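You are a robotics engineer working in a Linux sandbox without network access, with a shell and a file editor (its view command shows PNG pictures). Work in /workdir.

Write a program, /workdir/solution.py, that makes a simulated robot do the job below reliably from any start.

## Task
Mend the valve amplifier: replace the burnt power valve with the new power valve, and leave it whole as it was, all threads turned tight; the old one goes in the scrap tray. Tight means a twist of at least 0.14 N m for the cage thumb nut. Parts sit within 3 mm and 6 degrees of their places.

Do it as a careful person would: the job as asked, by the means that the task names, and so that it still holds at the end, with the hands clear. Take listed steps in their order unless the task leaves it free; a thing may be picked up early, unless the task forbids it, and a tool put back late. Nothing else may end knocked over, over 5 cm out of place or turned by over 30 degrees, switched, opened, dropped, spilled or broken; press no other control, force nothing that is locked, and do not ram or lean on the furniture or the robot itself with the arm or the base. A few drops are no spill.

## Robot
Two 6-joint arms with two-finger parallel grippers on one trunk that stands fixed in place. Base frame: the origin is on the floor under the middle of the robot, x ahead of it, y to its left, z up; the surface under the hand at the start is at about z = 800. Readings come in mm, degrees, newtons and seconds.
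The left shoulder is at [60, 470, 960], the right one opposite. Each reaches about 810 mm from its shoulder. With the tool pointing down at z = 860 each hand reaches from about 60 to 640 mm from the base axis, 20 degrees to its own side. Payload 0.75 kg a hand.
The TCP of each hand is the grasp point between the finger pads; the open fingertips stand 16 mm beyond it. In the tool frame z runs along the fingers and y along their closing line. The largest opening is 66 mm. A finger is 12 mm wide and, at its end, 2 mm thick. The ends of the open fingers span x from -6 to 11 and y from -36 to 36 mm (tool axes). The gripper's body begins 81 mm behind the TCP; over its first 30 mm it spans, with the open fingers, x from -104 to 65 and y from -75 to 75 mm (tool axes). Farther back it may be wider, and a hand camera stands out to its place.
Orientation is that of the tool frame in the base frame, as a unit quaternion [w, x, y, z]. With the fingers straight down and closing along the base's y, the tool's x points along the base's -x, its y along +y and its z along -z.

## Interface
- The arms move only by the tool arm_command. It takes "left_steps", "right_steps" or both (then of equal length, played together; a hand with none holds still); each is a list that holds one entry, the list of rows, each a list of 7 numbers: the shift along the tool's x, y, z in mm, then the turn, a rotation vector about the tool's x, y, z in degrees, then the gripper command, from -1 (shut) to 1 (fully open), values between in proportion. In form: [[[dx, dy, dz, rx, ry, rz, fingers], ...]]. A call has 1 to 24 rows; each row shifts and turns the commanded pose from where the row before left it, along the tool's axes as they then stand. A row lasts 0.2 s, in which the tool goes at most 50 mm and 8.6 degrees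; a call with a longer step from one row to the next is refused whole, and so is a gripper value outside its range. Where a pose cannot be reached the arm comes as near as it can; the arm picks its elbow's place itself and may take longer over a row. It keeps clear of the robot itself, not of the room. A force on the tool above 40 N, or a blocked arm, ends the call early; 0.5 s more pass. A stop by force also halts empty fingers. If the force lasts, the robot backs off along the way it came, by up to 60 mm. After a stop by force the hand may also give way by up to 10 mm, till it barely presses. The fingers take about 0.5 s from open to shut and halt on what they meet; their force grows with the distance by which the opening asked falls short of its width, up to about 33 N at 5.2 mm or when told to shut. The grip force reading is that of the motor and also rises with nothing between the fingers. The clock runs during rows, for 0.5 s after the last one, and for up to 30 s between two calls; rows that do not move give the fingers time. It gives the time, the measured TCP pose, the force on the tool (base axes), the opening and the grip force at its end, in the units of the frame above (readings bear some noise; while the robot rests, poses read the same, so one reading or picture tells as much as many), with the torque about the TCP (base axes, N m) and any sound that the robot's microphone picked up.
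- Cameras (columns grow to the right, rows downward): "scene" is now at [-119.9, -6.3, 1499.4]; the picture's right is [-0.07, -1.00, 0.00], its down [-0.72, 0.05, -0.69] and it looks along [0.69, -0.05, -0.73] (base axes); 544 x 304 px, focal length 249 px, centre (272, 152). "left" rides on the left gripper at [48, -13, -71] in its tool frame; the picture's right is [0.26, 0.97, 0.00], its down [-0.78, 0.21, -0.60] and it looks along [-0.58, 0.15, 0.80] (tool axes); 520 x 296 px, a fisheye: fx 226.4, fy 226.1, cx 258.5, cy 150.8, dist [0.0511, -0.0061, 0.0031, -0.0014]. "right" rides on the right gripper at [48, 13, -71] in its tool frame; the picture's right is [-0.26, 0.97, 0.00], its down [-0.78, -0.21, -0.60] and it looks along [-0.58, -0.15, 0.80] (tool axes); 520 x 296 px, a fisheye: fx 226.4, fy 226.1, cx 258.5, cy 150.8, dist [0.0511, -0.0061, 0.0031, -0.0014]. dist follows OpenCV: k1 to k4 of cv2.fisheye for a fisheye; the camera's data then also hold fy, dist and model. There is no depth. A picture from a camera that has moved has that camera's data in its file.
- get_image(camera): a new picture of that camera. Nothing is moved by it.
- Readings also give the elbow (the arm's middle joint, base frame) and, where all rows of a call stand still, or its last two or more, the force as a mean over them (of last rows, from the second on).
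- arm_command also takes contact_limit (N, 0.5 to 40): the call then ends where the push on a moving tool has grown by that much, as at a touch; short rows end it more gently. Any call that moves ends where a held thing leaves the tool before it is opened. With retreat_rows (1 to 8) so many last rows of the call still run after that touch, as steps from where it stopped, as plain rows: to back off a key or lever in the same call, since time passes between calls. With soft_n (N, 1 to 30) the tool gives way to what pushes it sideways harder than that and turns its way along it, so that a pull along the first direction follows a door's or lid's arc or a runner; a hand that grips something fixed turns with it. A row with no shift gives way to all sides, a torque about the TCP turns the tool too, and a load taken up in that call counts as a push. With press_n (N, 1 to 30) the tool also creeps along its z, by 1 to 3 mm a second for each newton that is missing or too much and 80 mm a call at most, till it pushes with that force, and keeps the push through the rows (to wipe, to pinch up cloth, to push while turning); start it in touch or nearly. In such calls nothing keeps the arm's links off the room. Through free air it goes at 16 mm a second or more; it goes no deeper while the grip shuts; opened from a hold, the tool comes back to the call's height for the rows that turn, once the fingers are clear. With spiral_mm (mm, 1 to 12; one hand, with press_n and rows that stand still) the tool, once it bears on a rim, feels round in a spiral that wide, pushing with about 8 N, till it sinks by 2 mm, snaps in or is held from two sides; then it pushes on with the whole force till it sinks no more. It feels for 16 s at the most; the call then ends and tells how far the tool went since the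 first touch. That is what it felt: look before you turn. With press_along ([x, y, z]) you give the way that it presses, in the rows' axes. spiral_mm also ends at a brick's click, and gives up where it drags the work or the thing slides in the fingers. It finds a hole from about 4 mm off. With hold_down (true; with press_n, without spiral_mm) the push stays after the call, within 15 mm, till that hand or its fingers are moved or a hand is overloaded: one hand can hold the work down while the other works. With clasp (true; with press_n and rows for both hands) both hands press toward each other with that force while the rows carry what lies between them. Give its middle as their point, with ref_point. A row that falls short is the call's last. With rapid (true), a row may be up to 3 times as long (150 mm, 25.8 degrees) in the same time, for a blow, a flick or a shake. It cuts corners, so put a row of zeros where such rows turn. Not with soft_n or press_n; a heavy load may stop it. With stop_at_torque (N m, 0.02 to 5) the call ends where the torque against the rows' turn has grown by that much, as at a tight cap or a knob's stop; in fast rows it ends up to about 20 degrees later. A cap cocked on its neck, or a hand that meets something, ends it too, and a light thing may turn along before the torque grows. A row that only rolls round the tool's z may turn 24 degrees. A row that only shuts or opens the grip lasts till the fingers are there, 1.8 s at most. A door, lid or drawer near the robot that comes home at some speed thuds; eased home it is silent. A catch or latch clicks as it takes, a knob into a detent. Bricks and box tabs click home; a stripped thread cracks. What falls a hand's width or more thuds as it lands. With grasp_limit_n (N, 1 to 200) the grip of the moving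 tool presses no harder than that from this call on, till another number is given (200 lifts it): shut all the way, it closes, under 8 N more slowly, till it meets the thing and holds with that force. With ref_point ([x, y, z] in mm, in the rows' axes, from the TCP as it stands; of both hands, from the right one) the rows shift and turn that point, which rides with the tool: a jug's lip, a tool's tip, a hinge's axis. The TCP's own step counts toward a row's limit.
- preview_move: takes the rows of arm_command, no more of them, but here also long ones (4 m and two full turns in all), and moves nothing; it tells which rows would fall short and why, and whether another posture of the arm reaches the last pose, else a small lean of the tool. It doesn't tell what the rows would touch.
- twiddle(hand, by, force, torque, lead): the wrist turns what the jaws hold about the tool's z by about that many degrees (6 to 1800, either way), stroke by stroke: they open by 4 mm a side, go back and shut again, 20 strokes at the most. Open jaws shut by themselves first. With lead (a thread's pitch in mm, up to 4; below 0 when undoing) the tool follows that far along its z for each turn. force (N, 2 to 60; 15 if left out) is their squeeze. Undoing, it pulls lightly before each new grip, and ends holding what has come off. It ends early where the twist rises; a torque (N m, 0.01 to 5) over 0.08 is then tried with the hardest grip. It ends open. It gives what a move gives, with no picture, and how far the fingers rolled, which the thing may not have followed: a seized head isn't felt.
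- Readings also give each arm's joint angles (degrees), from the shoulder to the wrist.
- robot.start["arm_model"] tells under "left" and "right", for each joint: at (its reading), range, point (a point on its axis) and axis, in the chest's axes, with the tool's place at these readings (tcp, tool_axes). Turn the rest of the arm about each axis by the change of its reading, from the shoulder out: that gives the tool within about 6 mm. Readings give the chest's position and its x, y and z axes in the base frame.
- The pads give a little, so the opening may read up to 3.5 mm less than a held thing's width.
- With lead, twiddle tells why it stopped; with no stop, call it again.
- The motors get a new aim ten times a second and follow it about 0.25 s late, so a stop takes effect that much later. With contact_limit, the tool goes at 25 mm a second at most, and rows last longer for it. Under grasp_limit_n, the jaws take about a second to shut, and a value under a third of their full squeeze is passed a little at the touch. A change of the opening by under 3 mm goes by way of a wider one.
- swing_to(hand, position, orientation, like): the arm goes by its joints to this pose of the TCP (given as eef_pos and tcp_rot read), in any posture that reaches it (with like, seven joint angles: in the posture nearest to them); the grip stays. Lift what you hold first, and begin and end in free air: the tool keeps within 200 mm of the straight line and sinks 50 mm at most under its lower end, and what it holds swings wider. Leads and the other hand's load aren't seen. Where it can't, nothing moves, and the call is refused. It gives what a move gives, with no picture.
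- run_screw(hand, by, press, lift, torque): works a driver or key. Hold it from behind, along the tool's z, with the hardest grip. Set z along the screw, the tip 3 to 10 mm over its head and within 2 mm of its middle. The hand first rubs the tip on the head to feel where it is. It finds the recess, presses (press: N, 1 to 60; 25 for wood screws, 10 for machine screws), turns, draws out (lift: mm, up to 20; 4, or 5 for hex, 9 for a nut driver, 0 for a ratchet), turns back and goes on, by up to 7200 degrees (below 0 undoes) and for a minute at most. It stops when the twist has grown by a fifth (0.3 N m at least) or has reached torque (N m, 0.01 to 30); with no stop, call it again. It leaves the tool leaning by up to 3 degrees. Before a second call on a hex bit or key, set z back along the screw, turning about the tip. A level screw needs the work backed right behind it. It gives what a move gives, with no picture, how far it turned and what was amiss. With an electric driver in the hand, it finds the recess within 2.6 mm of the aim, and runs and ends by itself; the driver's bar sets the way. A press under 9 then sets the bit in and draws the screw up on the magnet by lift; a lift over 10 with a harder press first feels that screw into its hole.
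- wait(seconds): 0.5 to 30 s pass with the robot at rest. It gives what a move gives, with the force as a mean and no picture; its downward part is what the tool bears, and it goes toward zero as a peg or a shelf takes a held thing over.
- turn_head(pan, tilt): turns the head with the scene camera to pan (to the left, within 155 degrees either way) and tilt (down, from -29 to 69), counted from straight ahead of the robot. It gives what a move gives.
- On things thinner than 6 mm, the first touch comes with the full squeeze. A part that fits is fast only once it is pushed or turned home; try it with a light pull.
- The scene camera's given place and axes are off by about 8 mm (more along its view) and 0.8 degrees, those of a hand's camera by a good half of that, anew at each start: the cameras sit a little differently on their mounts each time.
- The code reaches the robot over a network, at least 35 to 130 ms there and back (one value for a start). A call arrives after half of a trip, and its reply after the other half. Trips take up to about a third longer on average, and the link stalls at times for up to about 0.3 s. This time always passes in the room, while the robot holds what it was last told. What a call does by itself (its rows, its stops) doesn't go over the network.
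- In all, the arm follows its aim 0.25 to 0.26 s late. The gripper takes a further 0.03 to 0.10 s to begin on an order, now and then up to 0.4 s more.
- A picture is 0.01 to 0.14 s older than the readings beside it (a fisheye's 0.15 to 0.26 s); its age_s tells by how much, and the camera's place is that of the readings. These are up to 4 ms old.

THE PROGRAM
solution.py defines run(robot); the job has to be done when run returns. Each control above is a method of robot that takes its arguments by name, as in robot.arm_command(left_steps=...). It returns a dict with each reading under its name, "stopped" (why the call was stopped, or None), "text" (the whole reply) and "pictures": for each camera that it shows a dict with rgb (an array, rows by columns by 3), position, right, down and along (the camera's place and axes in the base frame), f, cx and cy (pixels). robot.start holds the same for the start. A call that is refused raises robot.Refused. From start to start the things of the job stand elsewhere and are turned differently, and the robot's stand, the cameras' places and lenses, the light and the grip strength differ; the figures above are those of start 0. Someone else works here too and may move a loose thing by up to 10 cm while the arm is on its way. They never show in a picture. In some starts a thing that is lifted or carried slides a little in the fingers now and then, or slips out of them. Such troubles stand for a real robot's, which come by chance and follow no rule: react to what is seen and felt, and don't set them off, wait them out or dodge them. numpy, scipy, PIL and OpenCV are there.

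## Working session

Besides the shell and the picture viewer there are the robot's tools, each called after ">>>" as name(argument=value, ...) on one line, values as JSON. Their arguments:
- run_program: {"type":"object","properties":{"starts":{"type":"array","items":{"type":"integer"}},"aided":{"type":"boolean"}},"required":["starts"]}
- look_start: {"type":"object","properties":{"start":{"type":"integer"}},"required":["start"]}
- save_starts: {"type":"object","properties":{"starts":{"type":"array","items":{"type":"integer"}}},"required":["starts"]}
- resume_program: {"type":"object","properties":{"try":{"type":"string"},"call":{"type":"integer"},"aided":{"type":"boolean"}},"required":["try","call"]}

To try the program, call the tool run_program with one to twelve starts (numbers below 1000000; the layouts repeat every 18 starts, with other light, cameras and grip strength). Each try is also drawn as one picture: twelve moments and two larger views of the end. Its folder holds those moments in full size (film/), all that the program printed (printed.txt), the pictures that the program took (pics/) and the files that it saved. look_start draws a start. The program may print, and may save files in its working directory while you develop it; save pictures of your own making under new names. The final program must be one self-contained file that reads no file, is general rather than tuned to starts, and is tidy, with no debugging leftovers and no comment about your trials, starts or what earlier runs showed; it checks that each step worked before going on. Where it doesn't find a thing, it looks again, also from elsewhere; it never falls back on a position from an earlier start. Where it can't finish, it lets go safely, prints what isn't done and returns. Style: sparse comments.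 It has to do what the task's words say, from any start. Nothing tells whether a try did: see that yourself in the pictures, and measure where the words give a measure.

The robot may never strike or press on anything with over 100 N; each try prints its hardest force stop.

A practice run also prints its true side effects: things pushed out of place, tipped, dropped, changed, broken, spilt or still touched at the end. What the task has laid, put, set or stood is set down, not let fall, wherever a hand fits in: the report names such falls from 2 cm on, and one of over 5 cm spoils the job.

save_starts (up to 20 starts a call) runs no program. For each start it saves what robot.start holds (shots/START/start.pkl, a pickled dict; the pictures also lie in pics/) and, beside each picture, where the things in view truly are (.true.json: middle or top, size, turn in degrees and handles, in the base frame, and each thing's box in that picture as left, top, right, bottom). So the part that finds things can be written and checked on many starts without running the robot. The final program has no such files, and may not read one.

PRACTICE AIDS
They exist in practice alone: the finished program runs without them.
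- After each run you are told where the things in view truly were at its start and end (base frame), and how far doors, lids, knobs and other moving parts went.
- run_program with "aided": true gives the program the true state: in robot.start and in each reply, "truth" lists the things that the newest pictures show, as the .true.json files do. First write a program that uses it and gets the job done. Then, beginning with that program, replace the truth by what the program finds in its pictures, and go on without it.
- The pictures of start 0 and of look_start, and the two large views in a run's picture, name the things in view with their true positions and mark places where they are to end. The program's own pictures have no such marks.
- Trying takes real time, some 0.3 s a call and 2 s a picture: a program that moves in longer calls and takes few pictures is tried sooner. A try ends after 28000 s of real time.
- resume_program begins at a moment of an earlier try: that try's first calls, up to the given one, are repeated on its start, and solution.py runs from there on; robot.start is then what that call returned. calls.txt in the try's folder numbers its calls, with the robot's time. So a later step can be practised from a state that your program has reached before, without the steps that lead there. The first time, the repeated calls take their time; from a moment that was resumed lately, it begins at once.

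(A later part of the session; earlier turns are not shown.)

```bash
cd /workdir && ls -la . src tmp runs && cat src/a_base.py src/b_cam.py
```

```text
.:
total 68
drwxr-xr-x  8 agent agent 4096 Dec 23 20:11 .
drwxr-xr-x 22 root  root  4096 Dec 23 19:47 ..
-rw-r--r--  1 agent agent 3196 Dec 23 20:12 ampfit.py
-rw-r--r--  1 agent agent 2293 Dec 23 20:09 dev.py
-rw-r--r--  1 agent agent 1864 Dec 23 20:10 fingerfit.py
-rw-r--r--  1 agent agent 1063 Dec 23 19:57 kin.py
-rw-r--r--  1 agent agent  688 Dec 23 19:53 mont.py
drwxr-xr-x  2 agent agent 4096 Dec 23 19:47 pics
drwxr-xr-x  8 agent agent 4096 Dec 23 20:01 runs
-rw-r--r--  1 agent agent 2748 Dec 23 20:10 shapefit.py
drwxr-xr-x 20 agent agent 4096 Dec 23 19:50 shots
-rw-r--r--  1 agent agent 7856 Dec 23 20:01 solution.py
drwxr-xr-x  2 agent agent 4096 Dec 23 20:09 src
drwxr-xr-x  3 agent agent 4096 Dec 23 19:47 start0
drwxr-xr-x  2 agent agent 4096 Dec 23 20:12 tmp
-rw-r--r--  1 agent agent  274 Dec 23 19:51 up.py

runs:
total 32
drwxr-xr-x 8 agent agent 4096 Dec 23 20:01 .
drwxr-xr-x 8 agent agent 4096 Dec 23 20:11 ..
drwxr-xr-x 3 agent agent 4096 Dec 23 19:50 002_start1
drwxr-xr-x 4 agent agent 4096 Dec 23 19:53 003_start0
drwxr-xr-x 4 agent agent 4096 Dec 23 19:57 004_start0
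drwxr-xr-x 4 agent agent 4096 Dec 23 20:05 005_start0
drwxr-xr-x 4 agent agent 4096 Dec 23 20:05 005_start14
drwxr-xr-x 4 agent agent 4096 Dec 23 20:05 005_start16

src:
total 36
drwxr-xr-x 2 agent agent  4096 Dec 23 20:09 .
drwxr-xr-x 8 agent agent  4096 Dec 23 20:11 ..
-rw-r--r-- 1 agent agent  3878 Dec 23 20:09 a_base.py
-rw-r--r-- 1 agent agent  2325 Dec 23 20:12 b_cam.py
-rw-r--r-- 1 agent agent 10784 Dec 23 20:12 c_fit.py
-rw-r--r-- 1 agent agent  2446 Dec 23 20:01 x_arm0.py
-rw-r--r-- 1 agent agent  1634 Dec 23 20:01 x_exp1.py

tmp:
total 12992
drwxr-xr-x 2 agent agent    4096 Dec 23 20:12 .
drwxr-xr-x 8 agent agent    4096 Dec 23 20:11 ..
-rw-r--r-- 1 agent agent 2361289 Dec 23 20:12 a.png
-rw-r--r-- 1 agent agent     372 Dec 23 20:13 amp.pkl
-rw-r--r-- 1 agent agent 1917880 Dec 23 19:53 b.png
-rw-r--r-- 1 agent agent  930279 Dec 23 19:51 c.png
-rw-r--r-- 1 agent agent     276 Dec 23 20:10 fing.pkl
-rw-r--r-- 1 agent agent 2495161 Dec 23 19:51 m0.png
-rw-r--r-- 1 agent agent 2915232 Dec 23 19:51 m1.png
-rw-r--r-- 1 agent agent 2650384 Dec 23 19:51 m2.png
import copy
import itertools
from collections import namedtuple

import cv2
import numpy as np
from scipy import ndimage
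from scipy.spatial import ConvexHull
from scipy.spatial.transform import Rotation

SIDES = ("left", "right")
DOWN = np.diag([-1.0, 1.0, -1.0])
EX, EY, EZ = np.eye(3)


def unit(v):
    return np.asarray(v, float) / np.linalg.norm(v)


def rot(axis, degrees):
    return Rotation.from_rotvec(unit(axis) * np.radians(degrees)).as_matrix()


def exp(w):
    return cv2.Rodrigues(np.asarray(w, float))[0]


def log(R):
    return Rotation.from_matrix(R).as_rotvec()


def angle(R):
    return np.degrees(np.linalg.norm(log(R)))


def pose(p=(0, 0, 0), R=None):
    T = np.eye(4)
    T[:3, 3] = p
    if R is not None:
        T[:3, :3] = R
    return T


def inv(T):
    return pose(-T[:3, :3].T @ T[:3, 3], T[:3, :3].T)


def apply(T, points):
    return np.asarray(points, float) @ T[:3, :3].T + T[:3, 3]


def blend(A, B, t):
    return pose(A[:3, 3] + t * (B[:3, 3] - A[:3, 3]), A[:3, :3] @ exp(t * log(A[:3, :3].T @ B[:3, :3])))


def wrap(a):
    return (np.asarray(a) + 180.0) % 360.0 - 180.0


class Kinematics:
    """A yaw joint, two pitch joints and a ball wrist; angles in degrees."""

    UPPER, OFFSET, FORE, TOOL = 300.0, 60.0, 300.0, 199.7

    def __init__(self, model, chest):
        used = [0, 1, 3, 4, 5, 6]
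        self.shoulder = np.array(model["point"][1]) + chest
        self.sign = np.sign(model["axis"][0][2])
        self.low, self.high = np.array(model["range"])[used].T

    def frames(self, q):
        s = self.sign
        R1 = exp(EZ * np.radians(s * q[0]))
        R2 = R1 @ exp(EY * np.radians(q[1]))
        R3 = R2 @ exp(EY * np.radians(q[2]))
        R4 = R3 @ exp(EZ * np.radians(s * q[3]))
        R5 = R4 @ exp(EY * np.radians(q[4]))
        R6 = R5 @ exp(EZ * np.radians(s * q[5]))
        elbow = self.shoulder + R2 @ [self.OFFSET, 0, self.UPPER]
        wrist = elbow + R3[:, 2] * self.FORE
        points = np.array([self.shoulder, self.shoulder, elbow, wrist, wrist, wrist])
        axes = np.array([s * EZ, R1[:, 1], R1[:, 1], s * R3[:, 2], R4[:, 1], s * R5[:, 2]])
        return pose(wrist + R6[:, 2] * self.TOOL, R6), points, axes

    def forward(self, q):
        return self.frames(q)[0]

    def jacobian(self, q):
        T, points, axes = self.frames(q)
        return np.vstack([np.cross(axes, T[:3, 3] - points).T, axes.T])

    def inverse(self, T, near=None):
        """The joint angles for T, in the wrist posture of near; None if out of reach."""
        s = self.sign
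        w = T[:3, 3] - T[:3, 2] * self.TOOL - self.shoulder
        upper, d = np.hypot(self.UPPER, self.OFFSET), np.linalg.norm(w)
        c = (d * d - upper ** 2 - self.FORE ** 2) / (2 * upper * self.FORE)
        if abs(c) >= 1:
            return None
        bend, skew = np.arccos(c), np.arctan2(self.OFFSET, self.UPPER)
        yaw = np.arctan2(w[1], w[0])
        pitch = np.arctan2(np.hypot(w[0], w[1]), w[2]) - np.arctan2(self.FORE * np.sin(bend), upper + self.FORE * c) - skew
        M = (exp(EZ * yaw) @ exp(EY * (pitch + bend + skew))).T @ T[:3, :3]
        a, b, c = np.degrees([np.arctan2(M[1, 2], M[0, 2]), np.arccos(np.clip(M[2, 2], -1, 1)), np.arctan2(M[2, 1], -M[2, 0])])
        first = np.degrees([s * yaw, pitch, bend + skew])
        q, flipped = np.r_[first, s * a, b, s * c], np.r_[first, wrap(s * a + 180), -b, wrap(s * c + 180)]
        if near is None:
            return q
        for option in (q, flipped):
            option[3:] = near[3:] + wrap(option[3:] - near[3:])
        return min((q, flipped), key=lambda option: np.abs(option - near)[3:].sum())

    def margin(self, q):
        """Degrees left to the nearest joint limit or stretched posture."""
        if q is None:
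            return -99.0
        return min((q - self.low).min(), (self.high - q).min(), q[2] - 24, abs(q[4]) - 8)


class View:
    """A picture with its lens; T is the camera's pose (x right, y down, z along)."""

    def __init__(self, picture):
        self.rgb = picture["rgb"].astype(np.float32)
        self.f = np.array([picture["f"], picture.get("fy", picture["f"])])
        self.c = np.array([picture["cx"], picture["cy"]])
        self.dist = np.array(picture["dist"]) if picture.get("model") == "fisheye" else None
        axes = np.array([picture["right"], picture["down"], picture["along"]]).T
        self.T = pose(picture["position"], Rotation.from_matrix(axes).as_matrix())
        self.size = np.array(self.rgb.shape[1::-1])
        self.smooth = cv2.GaussianBlur(self.rgb, (0, 0), 0.7)
        self.light = cv2.GaussianBlur((self.rgb / 255) ** 2.2, (0, 0), 0.6)
        self.tone = tones(self.smooth)
        wood = wood_tone(self.rgb)
        self.cast = np.float32((4.9, 0, 0) if wood is None else wood - (0, 0.3, -0.4))

    def shows(self, pixels):
        inside = ((pixels > 2) & (pixels < self.size - 3)).all(-1)
        return inside if self.dist is None else inside & (((pixels - self.c) ** 2).sum(-1) < (1.1 * self.f[0]) ** 2)

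    def bend(self, theta):
        t = theta * theta
        k = self.dist
        return theta * (1 + t * (k[0] + t * (k[1] + t * (k[2] + t * k[3]))))

    def lens(self, P):
        if self.dist is None:
            return P[..., :2] / np.maximum(P[..., 2:], 1e-6) * self.f + self.c
        r = np.hypot(P[..., 0], P[..., 1]) + 1e-9
        theta = np.arctan2(r, P[..., 2])
        scale = (self.bend(np.minimum(theta, 1.4)) + np.maximum(theta - 1.4, 0)) / r
        return P[..., :2] * scale[..., None] * self.f + self.c

    def project(self, points):
        return self.lens(apply(inv(self.T), points))

    def rays(self, pixels):
        m = (np.asarray(pixels, float) - self.c) / self.f
        r = np.linalg.norm(m, axis=-1, keepdims=True) + 1e-9
        if self.dist is None:
            theta = np.arctan(r)
        else:
            grid = np.linspace(0, 1.45, 400)
            theta = np.interp(r, self.bend(grid), grid)
        return np.concatenate([m / r * np.sin(theta), np.cos(theta)], -1) @ self.T[:3, :3].T

    def on_plane(self, pixels, z):
        d = self.rays(pixels)
        return self.T[:3, 3] + d * ((z - self.T[2, 3]) / np.minimum(d[..., 2:], -1e-3))
```

```bash
cd /workdir && cat src/c_fit.py src/x_arm0.py src/x_exp1.py
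```

```text
# Surface colours as bounds on (log brightness, log red/green, log blue/green), with bare wood at (0, 0.3, -0.4).
COLOURS = {
    "blue": ((-1.5, -1.2, 0.02), (0.3, -0.2, 0.7)),
    "cream": ((-0.9, -0.08, -0.36), (1.0, 0.16, 0.0)),
    "wood": ((-0.9, 0.17, -0.62), (0.6, 0.5, -0.22)),
    "dark": ((-4.0, -0.2, -0.25), (-0.6, 0.22, 0.3)),
    "brass": ((-1.1, 0.08, -1.5), (0.7, 0.5, -0.55)),
    "red": ((-2.2, 0.6, -0.4), (0.0, 2.0, 0.3)),
    "white": ((-0.5, -0.1, -0.15), (1.0, 0.1, 0.2)),
}
NAMES = list(COLOURS)
SOFTNESS = np.array([0.2, 0.07, 0.07], np.float32)


def tones(rgb):
    l = np.log(rgb + 12.0)
    return np.stack([l[..., 1], l[..., 0] - l[..., 1], l[..., 2] - l[..., 1]], -1)


def likeness(tone, low, high):
    excess = np.maximum(np.maximum(low - tone, tone - high), 0) / SOFTNESS
    return np.exp(-0.5 * (excess ** 2).sum(-1))


def wood_tone(rgb):
    """The tone of the bench, which fills most of any picture taken downward."""
    t = tones(cv2.blur(rgb, (3, 3))[::2, ::2]).reshape(-1, 3)
    t = t[(t[:, 0] > 4.1) & (t[:, 0] < 5.45) & (t[:, 1] - t[:, 2] > 0.38) & (t[:, 1] < 0.6) & (t[:, 2] > -0.85)]
    return np.median(t, 0) if len(t) > 300 else None


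class Solid:
    """The convex hull of some points, grown by a radius."""

    def __init__(self, points, colour, radius=0.0, weight=1.0):
        self.points, self.colour, self.radius, self.weight = np.array(points, float), colour, radius, weight
        planes = ConvexHull(self.points).equations
        self.planes = planes[np.unique(planes.round(4), axis=0, return_index=True)[1]]

    def at(self, T):
        other = copy.copy(self)
        other.points, other.planes = apply(T, self.points), self.planes @ inv(T)
        return other

    def hit(self, eye, rays):
        gap = self.planes[:, :3] @ eye + self.planes[:, 3] - 0.6 * self.radius
        slope = rays @ self.planes[:, :3].T
        t = -gap / np.where(slope == 0, 1e-12, slope)
        near, far = np.where(slope < 0, t, 0).max(1), np.where(slope >= 0, t, np.inf).min(1)
        return np.where(near < far, near, np.inf)

    def outline(self, eye, step):
        """Points of the silhouette, about step radians apart, and their outward normals."""
        d = self.points - eye
        face = self.planes[np.argmax(self.planes[:, :3] @ eye + self.planes[:, 3]), :3]
        depth = -d @ face
        if depth.min() < 0.5:
            return np.zeros((0, 3)), np.zeros((0, 3))
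        across = np.linalg.svd(face[None])[2][1:]
        a = d[ConvexHull(d @ across.T / depth[:, None]).vertices]
        b = np.roll(a, -1, 0)
        normals = np.cross(a, b)
        arcs = np.arctan2(np.linalg.norm(normals, axis=1), (a * b).sum(1))
        normals /= np.linalg.norm(normals, axis=1, keepdims=True) + 1e-12
        normals *= -np.sign((normals @ d.mean(0)).sum())
        ends = np.cumsum(arcs)
        s = np.arange(step / 2, ends[-1], step)
        k = np.searchsorted(ends, s)
        before, after = s - ends[k] + arcs[k], ends[k] - s
        wa, wb = np.sin(after) / np.linalg.norm(a[k], axis=1), np.sin(before) / np.linalg.norm(b[k], axis=1)
        P = (a[k] * wa[:, None] + b[k] * wb[:, None]) / (wa + wb)[:, None]
        sharp = (normals * np.roll(normals, 1, 0)).sum(1) < 0.8
        keep = ~(sharp[k] & (before < 0.007)) & ~(np.roll(sharp, -1)[k] & (after < 0.007))
        return (eye + P + self.radius * normals[k])[keep], normals[k][keep]


def box(x, y, z, colour, radius=0.0, weight=1.0):
    spans = [(a + radius, b - radius) for a, b in (x, y, z)]
    return Solid(list(itertools.product(*spans)), colour, radius, weight)


def ring(r, z, x=0.0, y=0.0, n=24):
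    a = np.arange(n) * 2 * np.pi / n
    return np.c_[x + r * np.cos(a), y + r * np.sin(a), np.full(n, float(z))]


def drum(r, z, colour, x=0.0, y=0.0, weight=1.0):
    return Solid(np.vstack([ring(r, h, x, y) for h in z]), colour, 0.0, weight)


def placed(solids, T):
    return [s.at(T) for s in solids]


def sample(image, pixels):
    flat = pixels.reshape(len(pixels), -1, 2).astype(np.float32)
    return cv2.remap(image, flat, None, cv2.INTER_LINEAR, borderMode=cv2.BORDER_REPLICATE).reshape(pixels.shape[:-1] + image.shape[2:])


Edges = namedtuple("Edges", "points normals inner outer weight owner")


def visible_edges(view, solids, others, spacing=4.0):
    """Silhouette points of the solids that nothing hides, with the colours on their two sides."""
    eye, pixel = view.T[:3, 3], 1 / view.f[0]
    found = [s.outline(eye, spacing * pixel) if s.weight else (np.zeros((0, 3)),) * 2 for s in solids]
    P, N = (np.vstack(part) for part in zip(*found))
    owner = np.repeat(np.arange(len(solids)), [len(p) for p, _ in found])
    keep = view.shows(view.project(P))
    P, N, owner = P[keep], N[keep], owner[keep]
    distance = np.linalg.norm(P - eye, axis=1)
    rays = (P - eye) / distance[:, None]
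    everything, index = solids + others, np.arange(len(P))
    probes = np.vstack([rays - 2 * pixel * N, rays + 2.5 * pixel * N])
    depth = np.array([s.hit(eye, probes) for s in everything]).reshape(len(everything), 2, len(P))
    depth[owner, 0, index] = np.minimum(depth[owner, 0, index], distance) - 0.3
    depth[owner, 1, index] = np.inf
    colours = np.array([NAMES.index(s.colour) if s.colour else -1 for s in everything])
    behind = depth[:, 1].min(0)
    inner, outer = colours[owner], np.where(np.isfinite(behind), colours[depth[:, 1].argmin(0)], -1)
    keep = (depth[:, 0].argmin(0) == owner) & (behind > distance - 6) & (inner != outer)
    weight = np.array([s.weight for s in solids])[owner]
    return Edges(*(a[keep] for a in (P, N, inner, outer, weight, owner)))


def profiles_3d(view, edges, steps):
    reach = np.linalg.norm(edges.points - view.T[:3, 3], axis=1) / view.f[0]
    return edges.points[:, None] + edges.normals[:, None] * (reach[:, None] * steps)[..., None]


def fits_colours(view, edges, inside, outside):
    low, high = (np.array([c[i] for c in COLOURS.values()], np.float32)[:, None] for i in (0, 1))
    a = likeness(inside, low[edges.inner], high[edges.inner])
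    same = likeness(outside, low[edges.inner], high[edges.inner])
    b = np.where(edges.outer[:, None] < 0, 0.7, likeness(outside, low[edges.outer], high[edges.outer]))
    return a * np.maximum(b, 0.25) * (1 - 0.85 * same)


def find_edges(view, edges, span):
    """How many pixels outward each edge really lies, and how well it shows."""
    steps = np.arange(-span - 2.5, span + 2.6, 0.5)
    pixels = view.project(profiles_3d(view, edges, steps))
    colour = sample(view.smooth, pixels)
    tone = tones(colour) - view.cast
    change = np.linalg.norm(colour[:, 6:-4] - colour[:, 4:-6], axis=2)
    level = colour[:, 5:-5].sum(2) / 3 + 25
    peak = np.zeros(change.shape, bool)
    peak[:, 1:-1] = (change[:, 1:-1] >= change[:, :-2]) & (change[:, 1:-1] > change[:, 2:])
    quality = peak * fits_colours(view, edges, tone[:, :-10], tone[:, 10:]) * np.clip(change / level / 0.12, 0, 1) ** 2
    quality *= view.shows(pixels[:, 5:-5])
    k = np.argmax(quality * np.sqrt(change) * np.exp(-0.5 * (steps[5:-5] / span) ** 2), 1)
    i = np.arange(len(k))
    light = sample(view.light, pixels[i[:, None], k[:, None] + np.arange(11)])
    rise = np.diff(light, axis=1)
    slope = np.maximum((rise * rise[:, 3:7].sum(1, keepdims=True)).sum(2), 0) + 1e-12
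    slope = np.maximum(slope - 0.5 * slope.max(1, keepdims=True), 0)
    return steps[5:-5][k] + slope @ np.arange(-2.25, 2.3, 0.5) / slope.sum(1), quality[i, k]


def twist(x, pivot):
    R = exp(x[3:])
    return pose(pivot + x[:3] - R @ pivot, R)


def edge_rows(view, edges, pivot):
    scale = view.f[0] / np.linalg.norm(edges.points - view.T[:3, 3], axis=1)
    return np.c_[edges.normals, np.cross(edges.points - pivot, edges.normals)] * scale[:, None]


def spread(mm, degrees, R=np.eye(3)):
    """A covariance of small moves, given along the axes R."""
    B = np.kron(np.eye(2), R) * np.r_[np.broadcast_to(mm, 3), np.radians(np.broadcast_to(degrees, 3))]
    return B @ B.T


Fit = namedtuple("Fit", "T share count cov")


def fit(scenes, solids, T0, pivot, prior, spans=(8, 5, 3, 2.5), start=None):
    """Moves the solids from the pose T0 onto their edges in the scenes, each a view with the other solids in it."""
    stiffness = np.linalg.inv(prior)
    D = np.eye(4) if start is None else start @ inv(T0)
    x = np.r_[apply(D, pivot) - pivot, log(D[:3, :3])]
    for span in spans:
        body = placed(solids, twist(x, pivot) @ T0)
        rows = []
        for view, others in scenes:
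            edges = visible_edges(view, body, others)
            if len(edges.points):
                rows.append(np.c_[edge_rows(view, edges, pivot + x[:3]), np.array(find_edges(view, edges, span)).T, edges.weight])
        if not rows:
            return Fit(T0, 0.0, 0, prior)
        rows = np.vstack(rows)
        J, offset, quality, weight = rows[:, :6], rows[:, 6], rows[:, 7], rows[:, 8]
        step = np.zeros(6)
        for width in np.geomspace(span, max(0.5, span / 6), 6):
            w = weight * quality / (1 + ((offset - J @ step) / width) ** 2) ** 2 / max(1.0, span / 3) ** 2
            H = J.T @ (J * w[:, None]) + stiffness
            step = np.linalg.solve(H, J.T @ (w * offset) - stiffness @ x)
        x = np.r_[x[:3] + step[:3], log(exp(step[3:]) @ exp(x[3:]))]
    good = (np.abs(offset - J @ step) < 1.0) & (quality > 0.2)
    return Fit(twist(x, pivot) @ T0, good.mean(), int(good.sum()), np.linalg.inv(H))


def best_move(view, solids, others, moves, pivot, gap=2.5):
    """Of many small moves about the pivot, the one that best lays the solids' edges on their colours."""
    edges = visible_edges(view, solids, others, 8.0)
    if len(edges.points) < 6:
        return np.eye(4), 0.0
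    scores = []
    for chunk in np.array_split(moves, len(moves) // 1000 + 1):
        turn = view.T[:3, :3].T @ Rotation.from_rotvec(chunk[:, 3:]).as_matrix()
        shift = apply(inv(view.T), pivot + chunk[:, :3])
        points = profiles_3d(view, edges, np.array([-gap, gap])) - pivot
        inside, outside = (view.lens(np.einsum("kij,nj->nki", turn, points[:, s]) + shift) for s in (0, 1))
        score = fits_colours(view, edges, *(sample(view.tone, p) - view.cast for p in (inside, outside)))
        scores.append(np.average(score * view.shows(inside), 0, edges.weight))
    scores = np.concatenate(scores)
    return twist(moves[scores.argmax()], pivot), scores.max()


def lattice(spans, steps, R=np.eye(3)):
    """Moves on a grid: three shifts in mm and three turns in degrees, along the axes R."""
    axes = [np.arange(-(a // b), a // b + 1) * b if a else [0.0] for a, b in zip(spans, steps)]
    grid = np.array(list(itertools.product(*axes)), float)
    return np.c_[grid[:, :3] @ R.T, np.radians(grid[:, 3:]) @ R.T]
import pickle
np.set_printoptions(precision=2,suppress=True,linewidth=200)
LOG=[]
def Rq(q): return Rotation.from_quat([q[1],q[2],q[3],q[0]]).as_matrix()
class Arm:
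    def __init__(s,robot,side):
        s.rb,s.side=robot,side; s.kin=Kinematics(robot.start['arm_model'][side],np.array([0,0,960.])); s.take(robot.start); s.sync(); s.g=1
    def take(s,r):
        s.r=r; s.T=pose(r[s.side+'_eef_pos'],Rq(r[s.side+'_tcp_rot'])); s.q=s.kin.inverse(s.T,np.array(r[s.side+'_joint angles'])[[0,1,3,4,5,6]])
        s.F=np.array(r.get(s.side+'_mean force',r[s.side+'_wrist_force']))
    def sync(s): s.C=s.T.copy()
    @property
    def qc(s): return s.kin.inverse(s.C,s.q)
    def send(s,poses,show=True,tag='',**kw):
        for k in range(0,len(poses),24):
            rows=[]
            for P in poses[k:k+24]:
                D=inv(s.C)@P; rows.append([float(x) for x in list(D[:3,3])+list(np.degrees(log(D[:3,:3])))+[s.g]]); s.C=P
            r=s.rb.arm_command(**{s.side+'_steps':[rows]},**kw); s.take(r)
            LOG.append(dict(kind='move',side=s.side,tag=tag,C=s.C.copy(),T=s.T.copy(),q=s.q,qc=s.qc,r={k:v for k,v in r.items() if k not in('pictures','truth')}))
            if r['stopped'] or 'out of reach' in r['text']:
                print('STOP',r['stopped'],[l for l in r['text'].split('\n') if 'reach' in l]); s.sync(); break
        if show: print(s.side[0],tag,s.T[:3,3],'err',s.T[:3,3]-s.C[:3,3],'dq',s.q-s.qc,'F',s.F,r[s.side+'_torque'],r[s.side+'_opening'])
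    def go(s,p,R=None,g=None,step=30,still=0,**kw):
        if g is not None: s.g=g
        G=pose(p,s.C[:3,:3] if R is None else R)
        n=int(max(1,np.ceil(np.linalg.norm(G[:3,3]-s.C[:3,3])/step),np.ceil(angle(G[:3,:3].T@s.C[:3,:3])/8)))
        P=[blend(s.C,G,(i+1)/n) for i in range(n)]
        q=s.qc
        for T in P:
            q=s.kin.inverse(T,q)
            if s.kin.margin(q)<0: print('skip',p,q); return False
        s.send(P+[G]*still,**kw); return True
    def pic(s,c=None,tag=''):
        r=s.rb.get_image(camera=c or s.side); LOG.append(dict(kind='pic',side=s.side,cam=c or s.side,tag=tag,T=s.T.copy(),q=s.q,qc=s.qc,pic=r['pictures'][c or s.side],opening=s.r[s.side+'_opening'],truth=r.get('truth')))
def save(robot):
    pickle.dump(dict(start=robot.start,log=LOG),open('log.pkl','wb'))
def find(robot,name):
    t=robot.start['truth']; t=t['things'] if isinstance(t,dict) else t
    return [x for x in t if x['name']==name and 'centre' in x]
def run(robot):
    A={s:Arm(robot,s) for s in SIDES}
    c=np.array(find(robot,'valve cage')[0]['centre']); c[2]=0
    L,R=A['left'],A['right']
    R.go([250,-380,1100],DOWN); L.go([250,330,1120],DOWN)
    for a,sg in ((L,1),(R,-1)):
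        a.go([300,c[1]+sg*100,1080],DOWN)
        for p,yaw,tilt in (([-40,0,1060],0,0),([0,60*sg,1040],0,0),([0,100*sg,1020],-45*sg,0),([0,100*sg,1010],-90*sg,0),([0,60*sg,1020],-90*sg,20),([-20,100*sg,1020],45*sg,0),([0,100*sg,1020],90*sg,0),([0,100*sg,1020],0,0),([40,100*sg,1020],0,-15),([-60,0,1020],0,20),([-100,0,980],0,35),([-100,70*sg,980],-30*sg,35),([-60,110*sg,1000],-60*sg,25),([-60,100*sg,1050],0,0)):
            if a.go(c+p,rot(EZ,yaw)@rot(EY,-tilt)@DOWN,still=1): a.pic(tag='amp')
        for g in (0.6,0.2,-0.2,-0.6,-1,1):
            a.go(a.C[:3,3],g=g,still=2,show=False); a.pic(tag='finger')
        a.go(c+[-10,90*sg,1020],DOWN)
        q0=a.qc
        for j in range(6):
            for d in (1,2,3,2.5,2,1.5,1,0,-1,-0.5,0):
                q=q0.copy(); q[j]+=d*(0.7 if j<3 else 1)*(-1 if j in(1,2) else 1); a.send([a.kin.forward(q)]*2,tag='j%d %s'%(j,d),show=False)
                if d in (3,1,-1,0) and sg>0: a.pic(tag='j%d'%j)
        if sg>0:
            a.go(c+[-30,200,1000],DOWN,g=-1); a.go(c+[-30,200,880])
            for z in range(850,770,-8): a.go(c+[-30,200,z],still=3,tag='down')
            a.pic(tag='press')
            for z in range(786,860,8): a.go(c+[-30,200,z],still=3,tag='up')
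            a.go(c+[-30,200,1050],g=1)
            a.go([250,300,1000],rot(EZ,70)@rot(EY,-25)@DOWN); a.pic(tag='sheet')
            a.go([250,330,1120],DOWN)
    save(robot)
```

```bash
cd /workdir && cat dev.py fingerfit.py ampfit.py shapefit.py; cat shots/0/*.true.json 2>/dev/null | head -c 100; ls shots/0 shots/0/*
```

```text
import pickle,numpy as np,cv2
from PIL import Image
np.set_printoptions(precision=2,suppress=True,linewidth=200)
def load(run):
    return pickle.load(open(f'/workdir/runs/{run}/log.pkl','rb'))
def pics(run,tag=None,side=None):
    return [e for e in load(run)['log'] if e['kind']=='pic' and (tag is None or e['tag'].startswith(tag)) and (side is None or e['cam']==side)]
def sheet(ims,out,cols=2,s=1.0,labels=None):
    ims=[cv2.resize(i,None,fx=s,fy=s,interpolation=cv2.INTER_CUBIC) if s!=1 else i.copy() for i in ims]
    h,w=max(i.shape[0] for i in ims),max(i.shape[1] for i in ims)
    W=np.zeros((h*((len(ims)+cols-1)//cols),w*cols,3),np.uint8)
    for k,i in enumerate(ims):
        i=np.ascontiguousarray(i if i.ndim==3 else np.dstack([i]*3))
        cv2.putText(i,str(labels[k] if labels else k),(3,14),0,0.45,(0,255,255),1)
        W[(k//cols)*h:(k//cols)*h+i.shape[0],(k%cols)*w:(k%cols)*w+i.shape[1]]=i
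    Image.fromarray(W).save('/workdir/tmp/'+out)
def grid(im,s,box=None,step=20,gamma=1.0):
    l,t,r,b=box or (0,0,im.shape[1],im.shape[0])
    im=(255*(np.asarray(im,float)/255)**gamma).astype(np.uint8)
    o=cv2.resize(im[t:b,l:r],None,fx=s,fy=s,interpolation=cv2.INTER_CUBIC)
    for x in range(-(-l//step)*step,r,step):
        cv2.putText(o,str(x),(int((x-l+.5)*s)-10,o.shape[0]-4),0,0.35,(0,255,255),1)
        for y in range(-(-t//step)*step,b,step): cv2.circle(o,(int((x-l+.5)*s),int((y-t+.5)*s)),1,(0,255,255),-1)
    for y in range(-(-t//step)*step,b,step): cv2.putText(o,str(y),(2,int((y-t+.5)*s)+4),0,0.35,(0,255,255),1)
    return o
def overlay(g,view,solids,others=[],s=3,span=3,gamma=0.7,box=None):
    im=(255*(view.rgb/255)**gamma).astype(np.uint8)
    o=cv2.resize(im,None,fx=s,fy=s,interpolation=cv2.INTER_CUBIC)
    e=g['visible_edges'](view,solids,others)
    if len(e.points):
        off,q=g['find_edges'](view,e,span)
        for p,a,b in zip(view.project(e.points),off,q):
            c=(0,255,0) if b>0.2 and abs(a)<1 else (255,160,0) if b>0.2 else (255,0,255)
            cv2.circle(o,(int(((p[0]+.5)*s-.5)*8),int(((p[1]+.5)*s-.5)*8)),8,c,-1,cv2.LINE_AA,3)
    if box is not None:
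        l,t,r,b=[int(x*s) for x in box]; o=o[max(t,0):b,max(l,0):r]
    return o
def src(*names):
    return ''.join(open(f'/workdir/src/{n}.py').read() for n in names)
from dev import *
from shapefit import shapefit
exec(src('a_base','b_cam','c_fit'))
def fingers(p,w):
    a,b,c,d,e,g,bx,bz,br,y1,y2,zt,ie,dw,b2,e2=p
    out=[]
    for s in (-1,1):
        m=np.array([1,s,1]); o=np.array([0,s*(w/2+dw),0])
        P=np.array([[a,0,zt],[b,0,zt],[a,c,zt],[b,c,zt],[d,ie,-54],[e,ie,-54],[d,g,-54],[e,g,-54]])
        B=np.vstack([ring(br,h,bx,bz,32) for h in (y1,y2)])[:,[0,2,1]]
        K=np.array(list(itertools.product((-26,bx+br-3),(ie,y2+1),(-80,-45))))
        K=np.array([[x,y,z] for x,z in ((bx+br-2,-80),(bx+br-2,bz-2),(e-3,-44),(e-3,-80)) for y in (ie-1,y2+2)])
        out+=[Solid(P*m+o,'dark'),Solid(B*m+o,'dark',weight=0.5),Solid(K*m+o,'dark',weight=0)]
    return out
p0=np.array([3.5,-5,1,19,-20,26,14,-53,10,7,23,16.,4,0,0,0])
sig=[3,3,2,5,5,5,5,5,3,3,3,0.3,4,0.5,0,0]
if __name__=='__main__':
    groups=[]
    for s in (0,14,16):
        for sd in SIDES:
            st=load(f'005_start{s}')['start']; Tq=Rotation.from_quat(np.roll(st[sd+'_tcp_rot'],-1)).as_matrix(); M=inv(pose(st[sd+'_eef_pos'],Tq))@View(st['pictures'][sd]).T
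            sc=[]
            for e in pics(f'005_start{s}','finger',sd):
                v=View(e['pic']); v.T=M; sc.append((v,e['opening'],[]))
            G=dict(T0=np.eye(4),pivot=M[:3,3],prior=spread(5,0.5),scenes=sc,name=(s,sd))
            if (s,sd)==(14,'left'): G['x']=np.array([0,5,10.,0,0,0])
            groups.append(G)
    p,sd=shapefit(globals(),fingers,p0,sig,groups,[16,16,12,12,8,8,5,5,3,3,3,3])
    print(sd)
    for G in groups: print(G['name'],G['x'][:3],np.degrees(G['x'][3:]),G['rms'],G['n'])
    pickle.dump(p,open('tmp/fing.pkl','wb'))
    ims=[]
    for G,k in ((groups[2],5),(groups[2],2),(groups[1],5),(groups[5],3)):
        v,w,_=G['scenes'][k]; ims.append(overlay(globals(),v,placed(fingers(p,w),twist(G['x'],G['pivot'])),s=1.6))
    sheet(ims,'a.png',2)
from dev import *
from shapefit import shapefit
import fingerfit
exec(src('a_base','b_cam','c_fit'))
pf=pickle.load(open('tmp/fing.pkl','rb'))
def FING(w): return fingerfit.fingers(pf,w)
def amp(p,arg=0):
    m0,m1,my,mz,xf,xb,yh,top,r,t0,t1,ty0,ty1,tz,tr,hx,hy,cz,fw,fy,fz,nr,nz,py,pz0,pz1,px,nb=p
    S=[box((m0,m1),(-my,my),(mz-0.3,mz),'blue'),box((xf,xb),(-yh,yh),(809,top),'cream',r),box((xf-px,xf+1),(-py,py),(pz0,pz1),'dark')]
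    for s in (-1,1):
        S+=[box((t0,t1),sorted((s*ty0,s*ty1)),(845,tz),'dark',tr),box((-fw,fw),sorted((s*50,s*fy)),(top,fz),'dark'),drum(nr,(nb,nz),'brass',0,88*s)]
    S+=[box((-hx,hx),(-hy,hy),(top,cz),'dark'),box((-105,115),(-270,270),(800,808.6),'wood',weight=0),box((-120,500),(-700,700),(780,800),None,weight=0)]
    return S
names='m0,m1,my,mz,xf,xb,yh,top,r,t0,t1,ty0,ty1,tz,tr,hx,hy,cz,fw,fy,fz,nr,nz,py,pz0,pz1,px,nb'.split(',')
p0=[-70,105,125,809.3,-46,86,105,853,3,34,82,4,52,899,5,26,52,947,11,100,857,11,871,100,813,847,0.,858]
sig=[5,5,5,0.3,3,3,.3,1,2,8,8,3,8,1,2,.3,5,.5,3,.5,1,.5,.5,5,5,5,.5,3]
def mount(run,sd,verbose=False):
    st=load(run)['start']; Tq=Rotation.from_quat(np.roll(st[sd+'_tcp_rot'],-1)).as_matrix(); M=inv(pose(st[sd+'_eef_pos'],Tq))@View(st['pictures'][sd]).T
    sc=[]
    for e in pics(run,'',sd):
        if abs(e['opening']-66)<0.5 and len(sc)<4: v=View(e['pic']); v.T=M; sc.append((v,[]))
    D,s=best_move(sc[0][0],FING(66),[],lattice((9,9,15,0,0,0),(1.5,1.5,3,1,1,1),M[:3,:3]),M[:3,3],4)
    f=fit(sc,FING(66),np.eye(4),M[:3,3],spread(5,0.5),start=D)
    if verbose: print(run,sd,D[:3,3],s,f.T[:3,3],f.share)
    return M,inv(f.T)@M
def dataset(runs,tags=('amp',)):
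    out=[]
    for run in runs:
        c=np.array([t for t in (lambda t:t['things'] if isinstance(t,dict) else t)(load(run)['start']['truth']) if t['name']=='valve cage'][0]['centre']); c[2]=0
        for sd in SIDES:
            M0,M=mount(run,sd)
            for e in pics(run,'',sd):
                if e['tag'] not in tags: continue
                v=View(e['pic']); Tt=v.T@inv(M0); v.T=Tt@M
                out.append(dict(run=run,side=sd,view=v,T0=pose(c),tool=Tt,M=M,q=e['q'],qc=e['qc'],tag=e['tag'],others=placed(FING(e['opening']),Tt)))
    return out
if __name__=='__main__':
    D=dataset([f'005_start{s}' for s in (0,14,16)]); groups=[]
    for d in D:
        v=d['view']; piv=v.T[:3,3]
        m,s=best_move(v,placed(amp(p0),d['T0']),d['others'],lattice((0,0,0,8,8,4),(1,1,1,.8,.8,2),v.T[:3,:3]),piv,3.5)
        f=fit([(v,d['others'])],amp(p0),d['T0'],piv,spread(10,4),start=m@d['T0'],spans=(8,8,5,5))
        X=f.T@inv(d['T0']); x=np.r_[apply(X,piv)-piv,log(X[:3,:3])]
        if f.share>0.3: groups.append(dict(T0=d['T0'],pivot=piv,prior=spread(15,5),x=x,scenes=[(v,0,d['others'])],d=d))
    print(len(D),len(groups))
    p,sd=shapefit(globals(),amp,p0,sig,groups,[8,6,4,4,3,3,2.5],False)
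    print(' '.join('%s=%.1f(%.1f)'%t for t in zip(names,p,sd))); print(np.mean([G['rms'] for G in groups]))
    pickle.dump(p,open('tmp/amp.pkl','wb'))
    0 and sheet([overlay(globals(),G['scenes'][0][0],placed(amp(p),twist(G['x'],G['pivot'])@G['T0']),G['scenes'][0][2],s=2.4,box=(80,0,420,190)) for G in groups[3::11][:6]],'a.png',2)
# joint fit of shape parameters and group poses
import numpy as np
from scipy.spatial import cKDTree
def shapefit(g,build,p,sig,groups,spans,verbose=True):
    """groups: dicts(T0,pivot,prior,x,scenes=[(view,arg,others)]); build(p,arg)->solids"""
    p=np.array(p,float); p00=p.copy(); n=len(p); free=[i for i in range(n) if sig[i]>0]
    for span in spans:
        Hs=np.diag(1/np.array(sig)[free]**2); bs=Hs@(p00-p)[free]; keep=[]; res=[]
        cache={}
        for G in groups:
            x=G.setdefault('x',np.zeros(6)); T=g['twist'](x,G['pivot'])@G['T0']; A=[];B=[];O=[];W=[]
            for view,arg,others in G['scenes']:
                if arg not in cache:
                    cache[arg]=[build(p,arg)]+[build(p+0.3*np.eye(n)[i],arg) for i in free]
                base=cache[arg][0]; body=g['placed'](base,T)
                e=g['visible_edges'](view,body,others(T) if callable(others) else others)
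                if len(e.points)==0: continue
                off,q=g['find_edges'](view,e,span); eye=view.T[:3,3]
                ray=(e.points-eye)/np.linalg.norm(e.points-eye,axis=1)[:,None]
                Jp=np.zeros((len(off),len(free)))
                for c in range(len(free)):
                    for k,s in enumerate(cache[arg][c+1]):
                        m=e.owner==k
                        if not m.any() or (s.radius==base[k].radius and np.array_equal(s.points,base[k].points)): continue
                        P,N=s.at(T).outline(eye,1.5/view.f[0])
                        if len(P)==0: continue
                        r=(P-eye)/np.linalg.norm(P-eye,axis=1)[:,None]; j=cKDTree(r).query(ray[m])[1]
                        Jp[m,c]=((r[j]-ray[m])*N[j]).sum(1)*view.f[0]/0.3*((N[j]*e.normals[m]).sum(1)>0.95)
                A.append(g['edge_rows'](view,e,G['pivot']+x[:3]));B.append(Jp);O.append(off);W.append(q*e.weight)
            if not A: continue
            A,B,O,W=np.vstack(A),np.vstack(B),np.concatenate(O),np.concatenate(W)
            w=W/(1+(O/max(0.6,span/2))**2)**2/max(1,span/3)**2
            S=np.linalg.inv(G['prior']); Hxx=A.T@(A*w[:,None])+S; Hxp=A.T@(B*w[:,None]); bx=A.T@(w*O)-S@x
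            K=np.linalg.inv(Hxx); Hs+=B.T@(B*w[:,None])-Hxp.T@K@Hxp; bs+=B.T@(w*O)-Hxp.T@K@bx
            keep.append((G,K,bx,Hxp)); res.append(O[W>0.3]); G['rms']=np.median(np.abs(O[W>0.3])) if (W>0.3).any() else 9; G['n']=(W>0.3).sum()
        d=np.linalg.solve(Hs,bs); p[free]+=d
        for G,K,bx,Hxp in keep:
            s=K@(bx-Hxp@d); G['x']=np.r_[G['x'][:3]+s[:3],g['log'](g['exp'](s[3:])@g['exp'](G['x'][3:]))]
        r=np.concatenate(res)
        if verbose: print(span,len(r),'med %.2f'%np.median(np.abs(r)),p.round(1))
    sd=np.zeros(n); sd[free]=np.sqrt(np.diag(np.linalg.inv(Hs)))
    return p,sd
shots/0/start.pkl

shots/0:
pics
start.pkl

shots/0/pics:
000_left.json
000_left.png
000_left.true.json
000_right.json
000_right.png
000_right.true.json
000_scene.json
000_scene.png
000_scene.true.json
```

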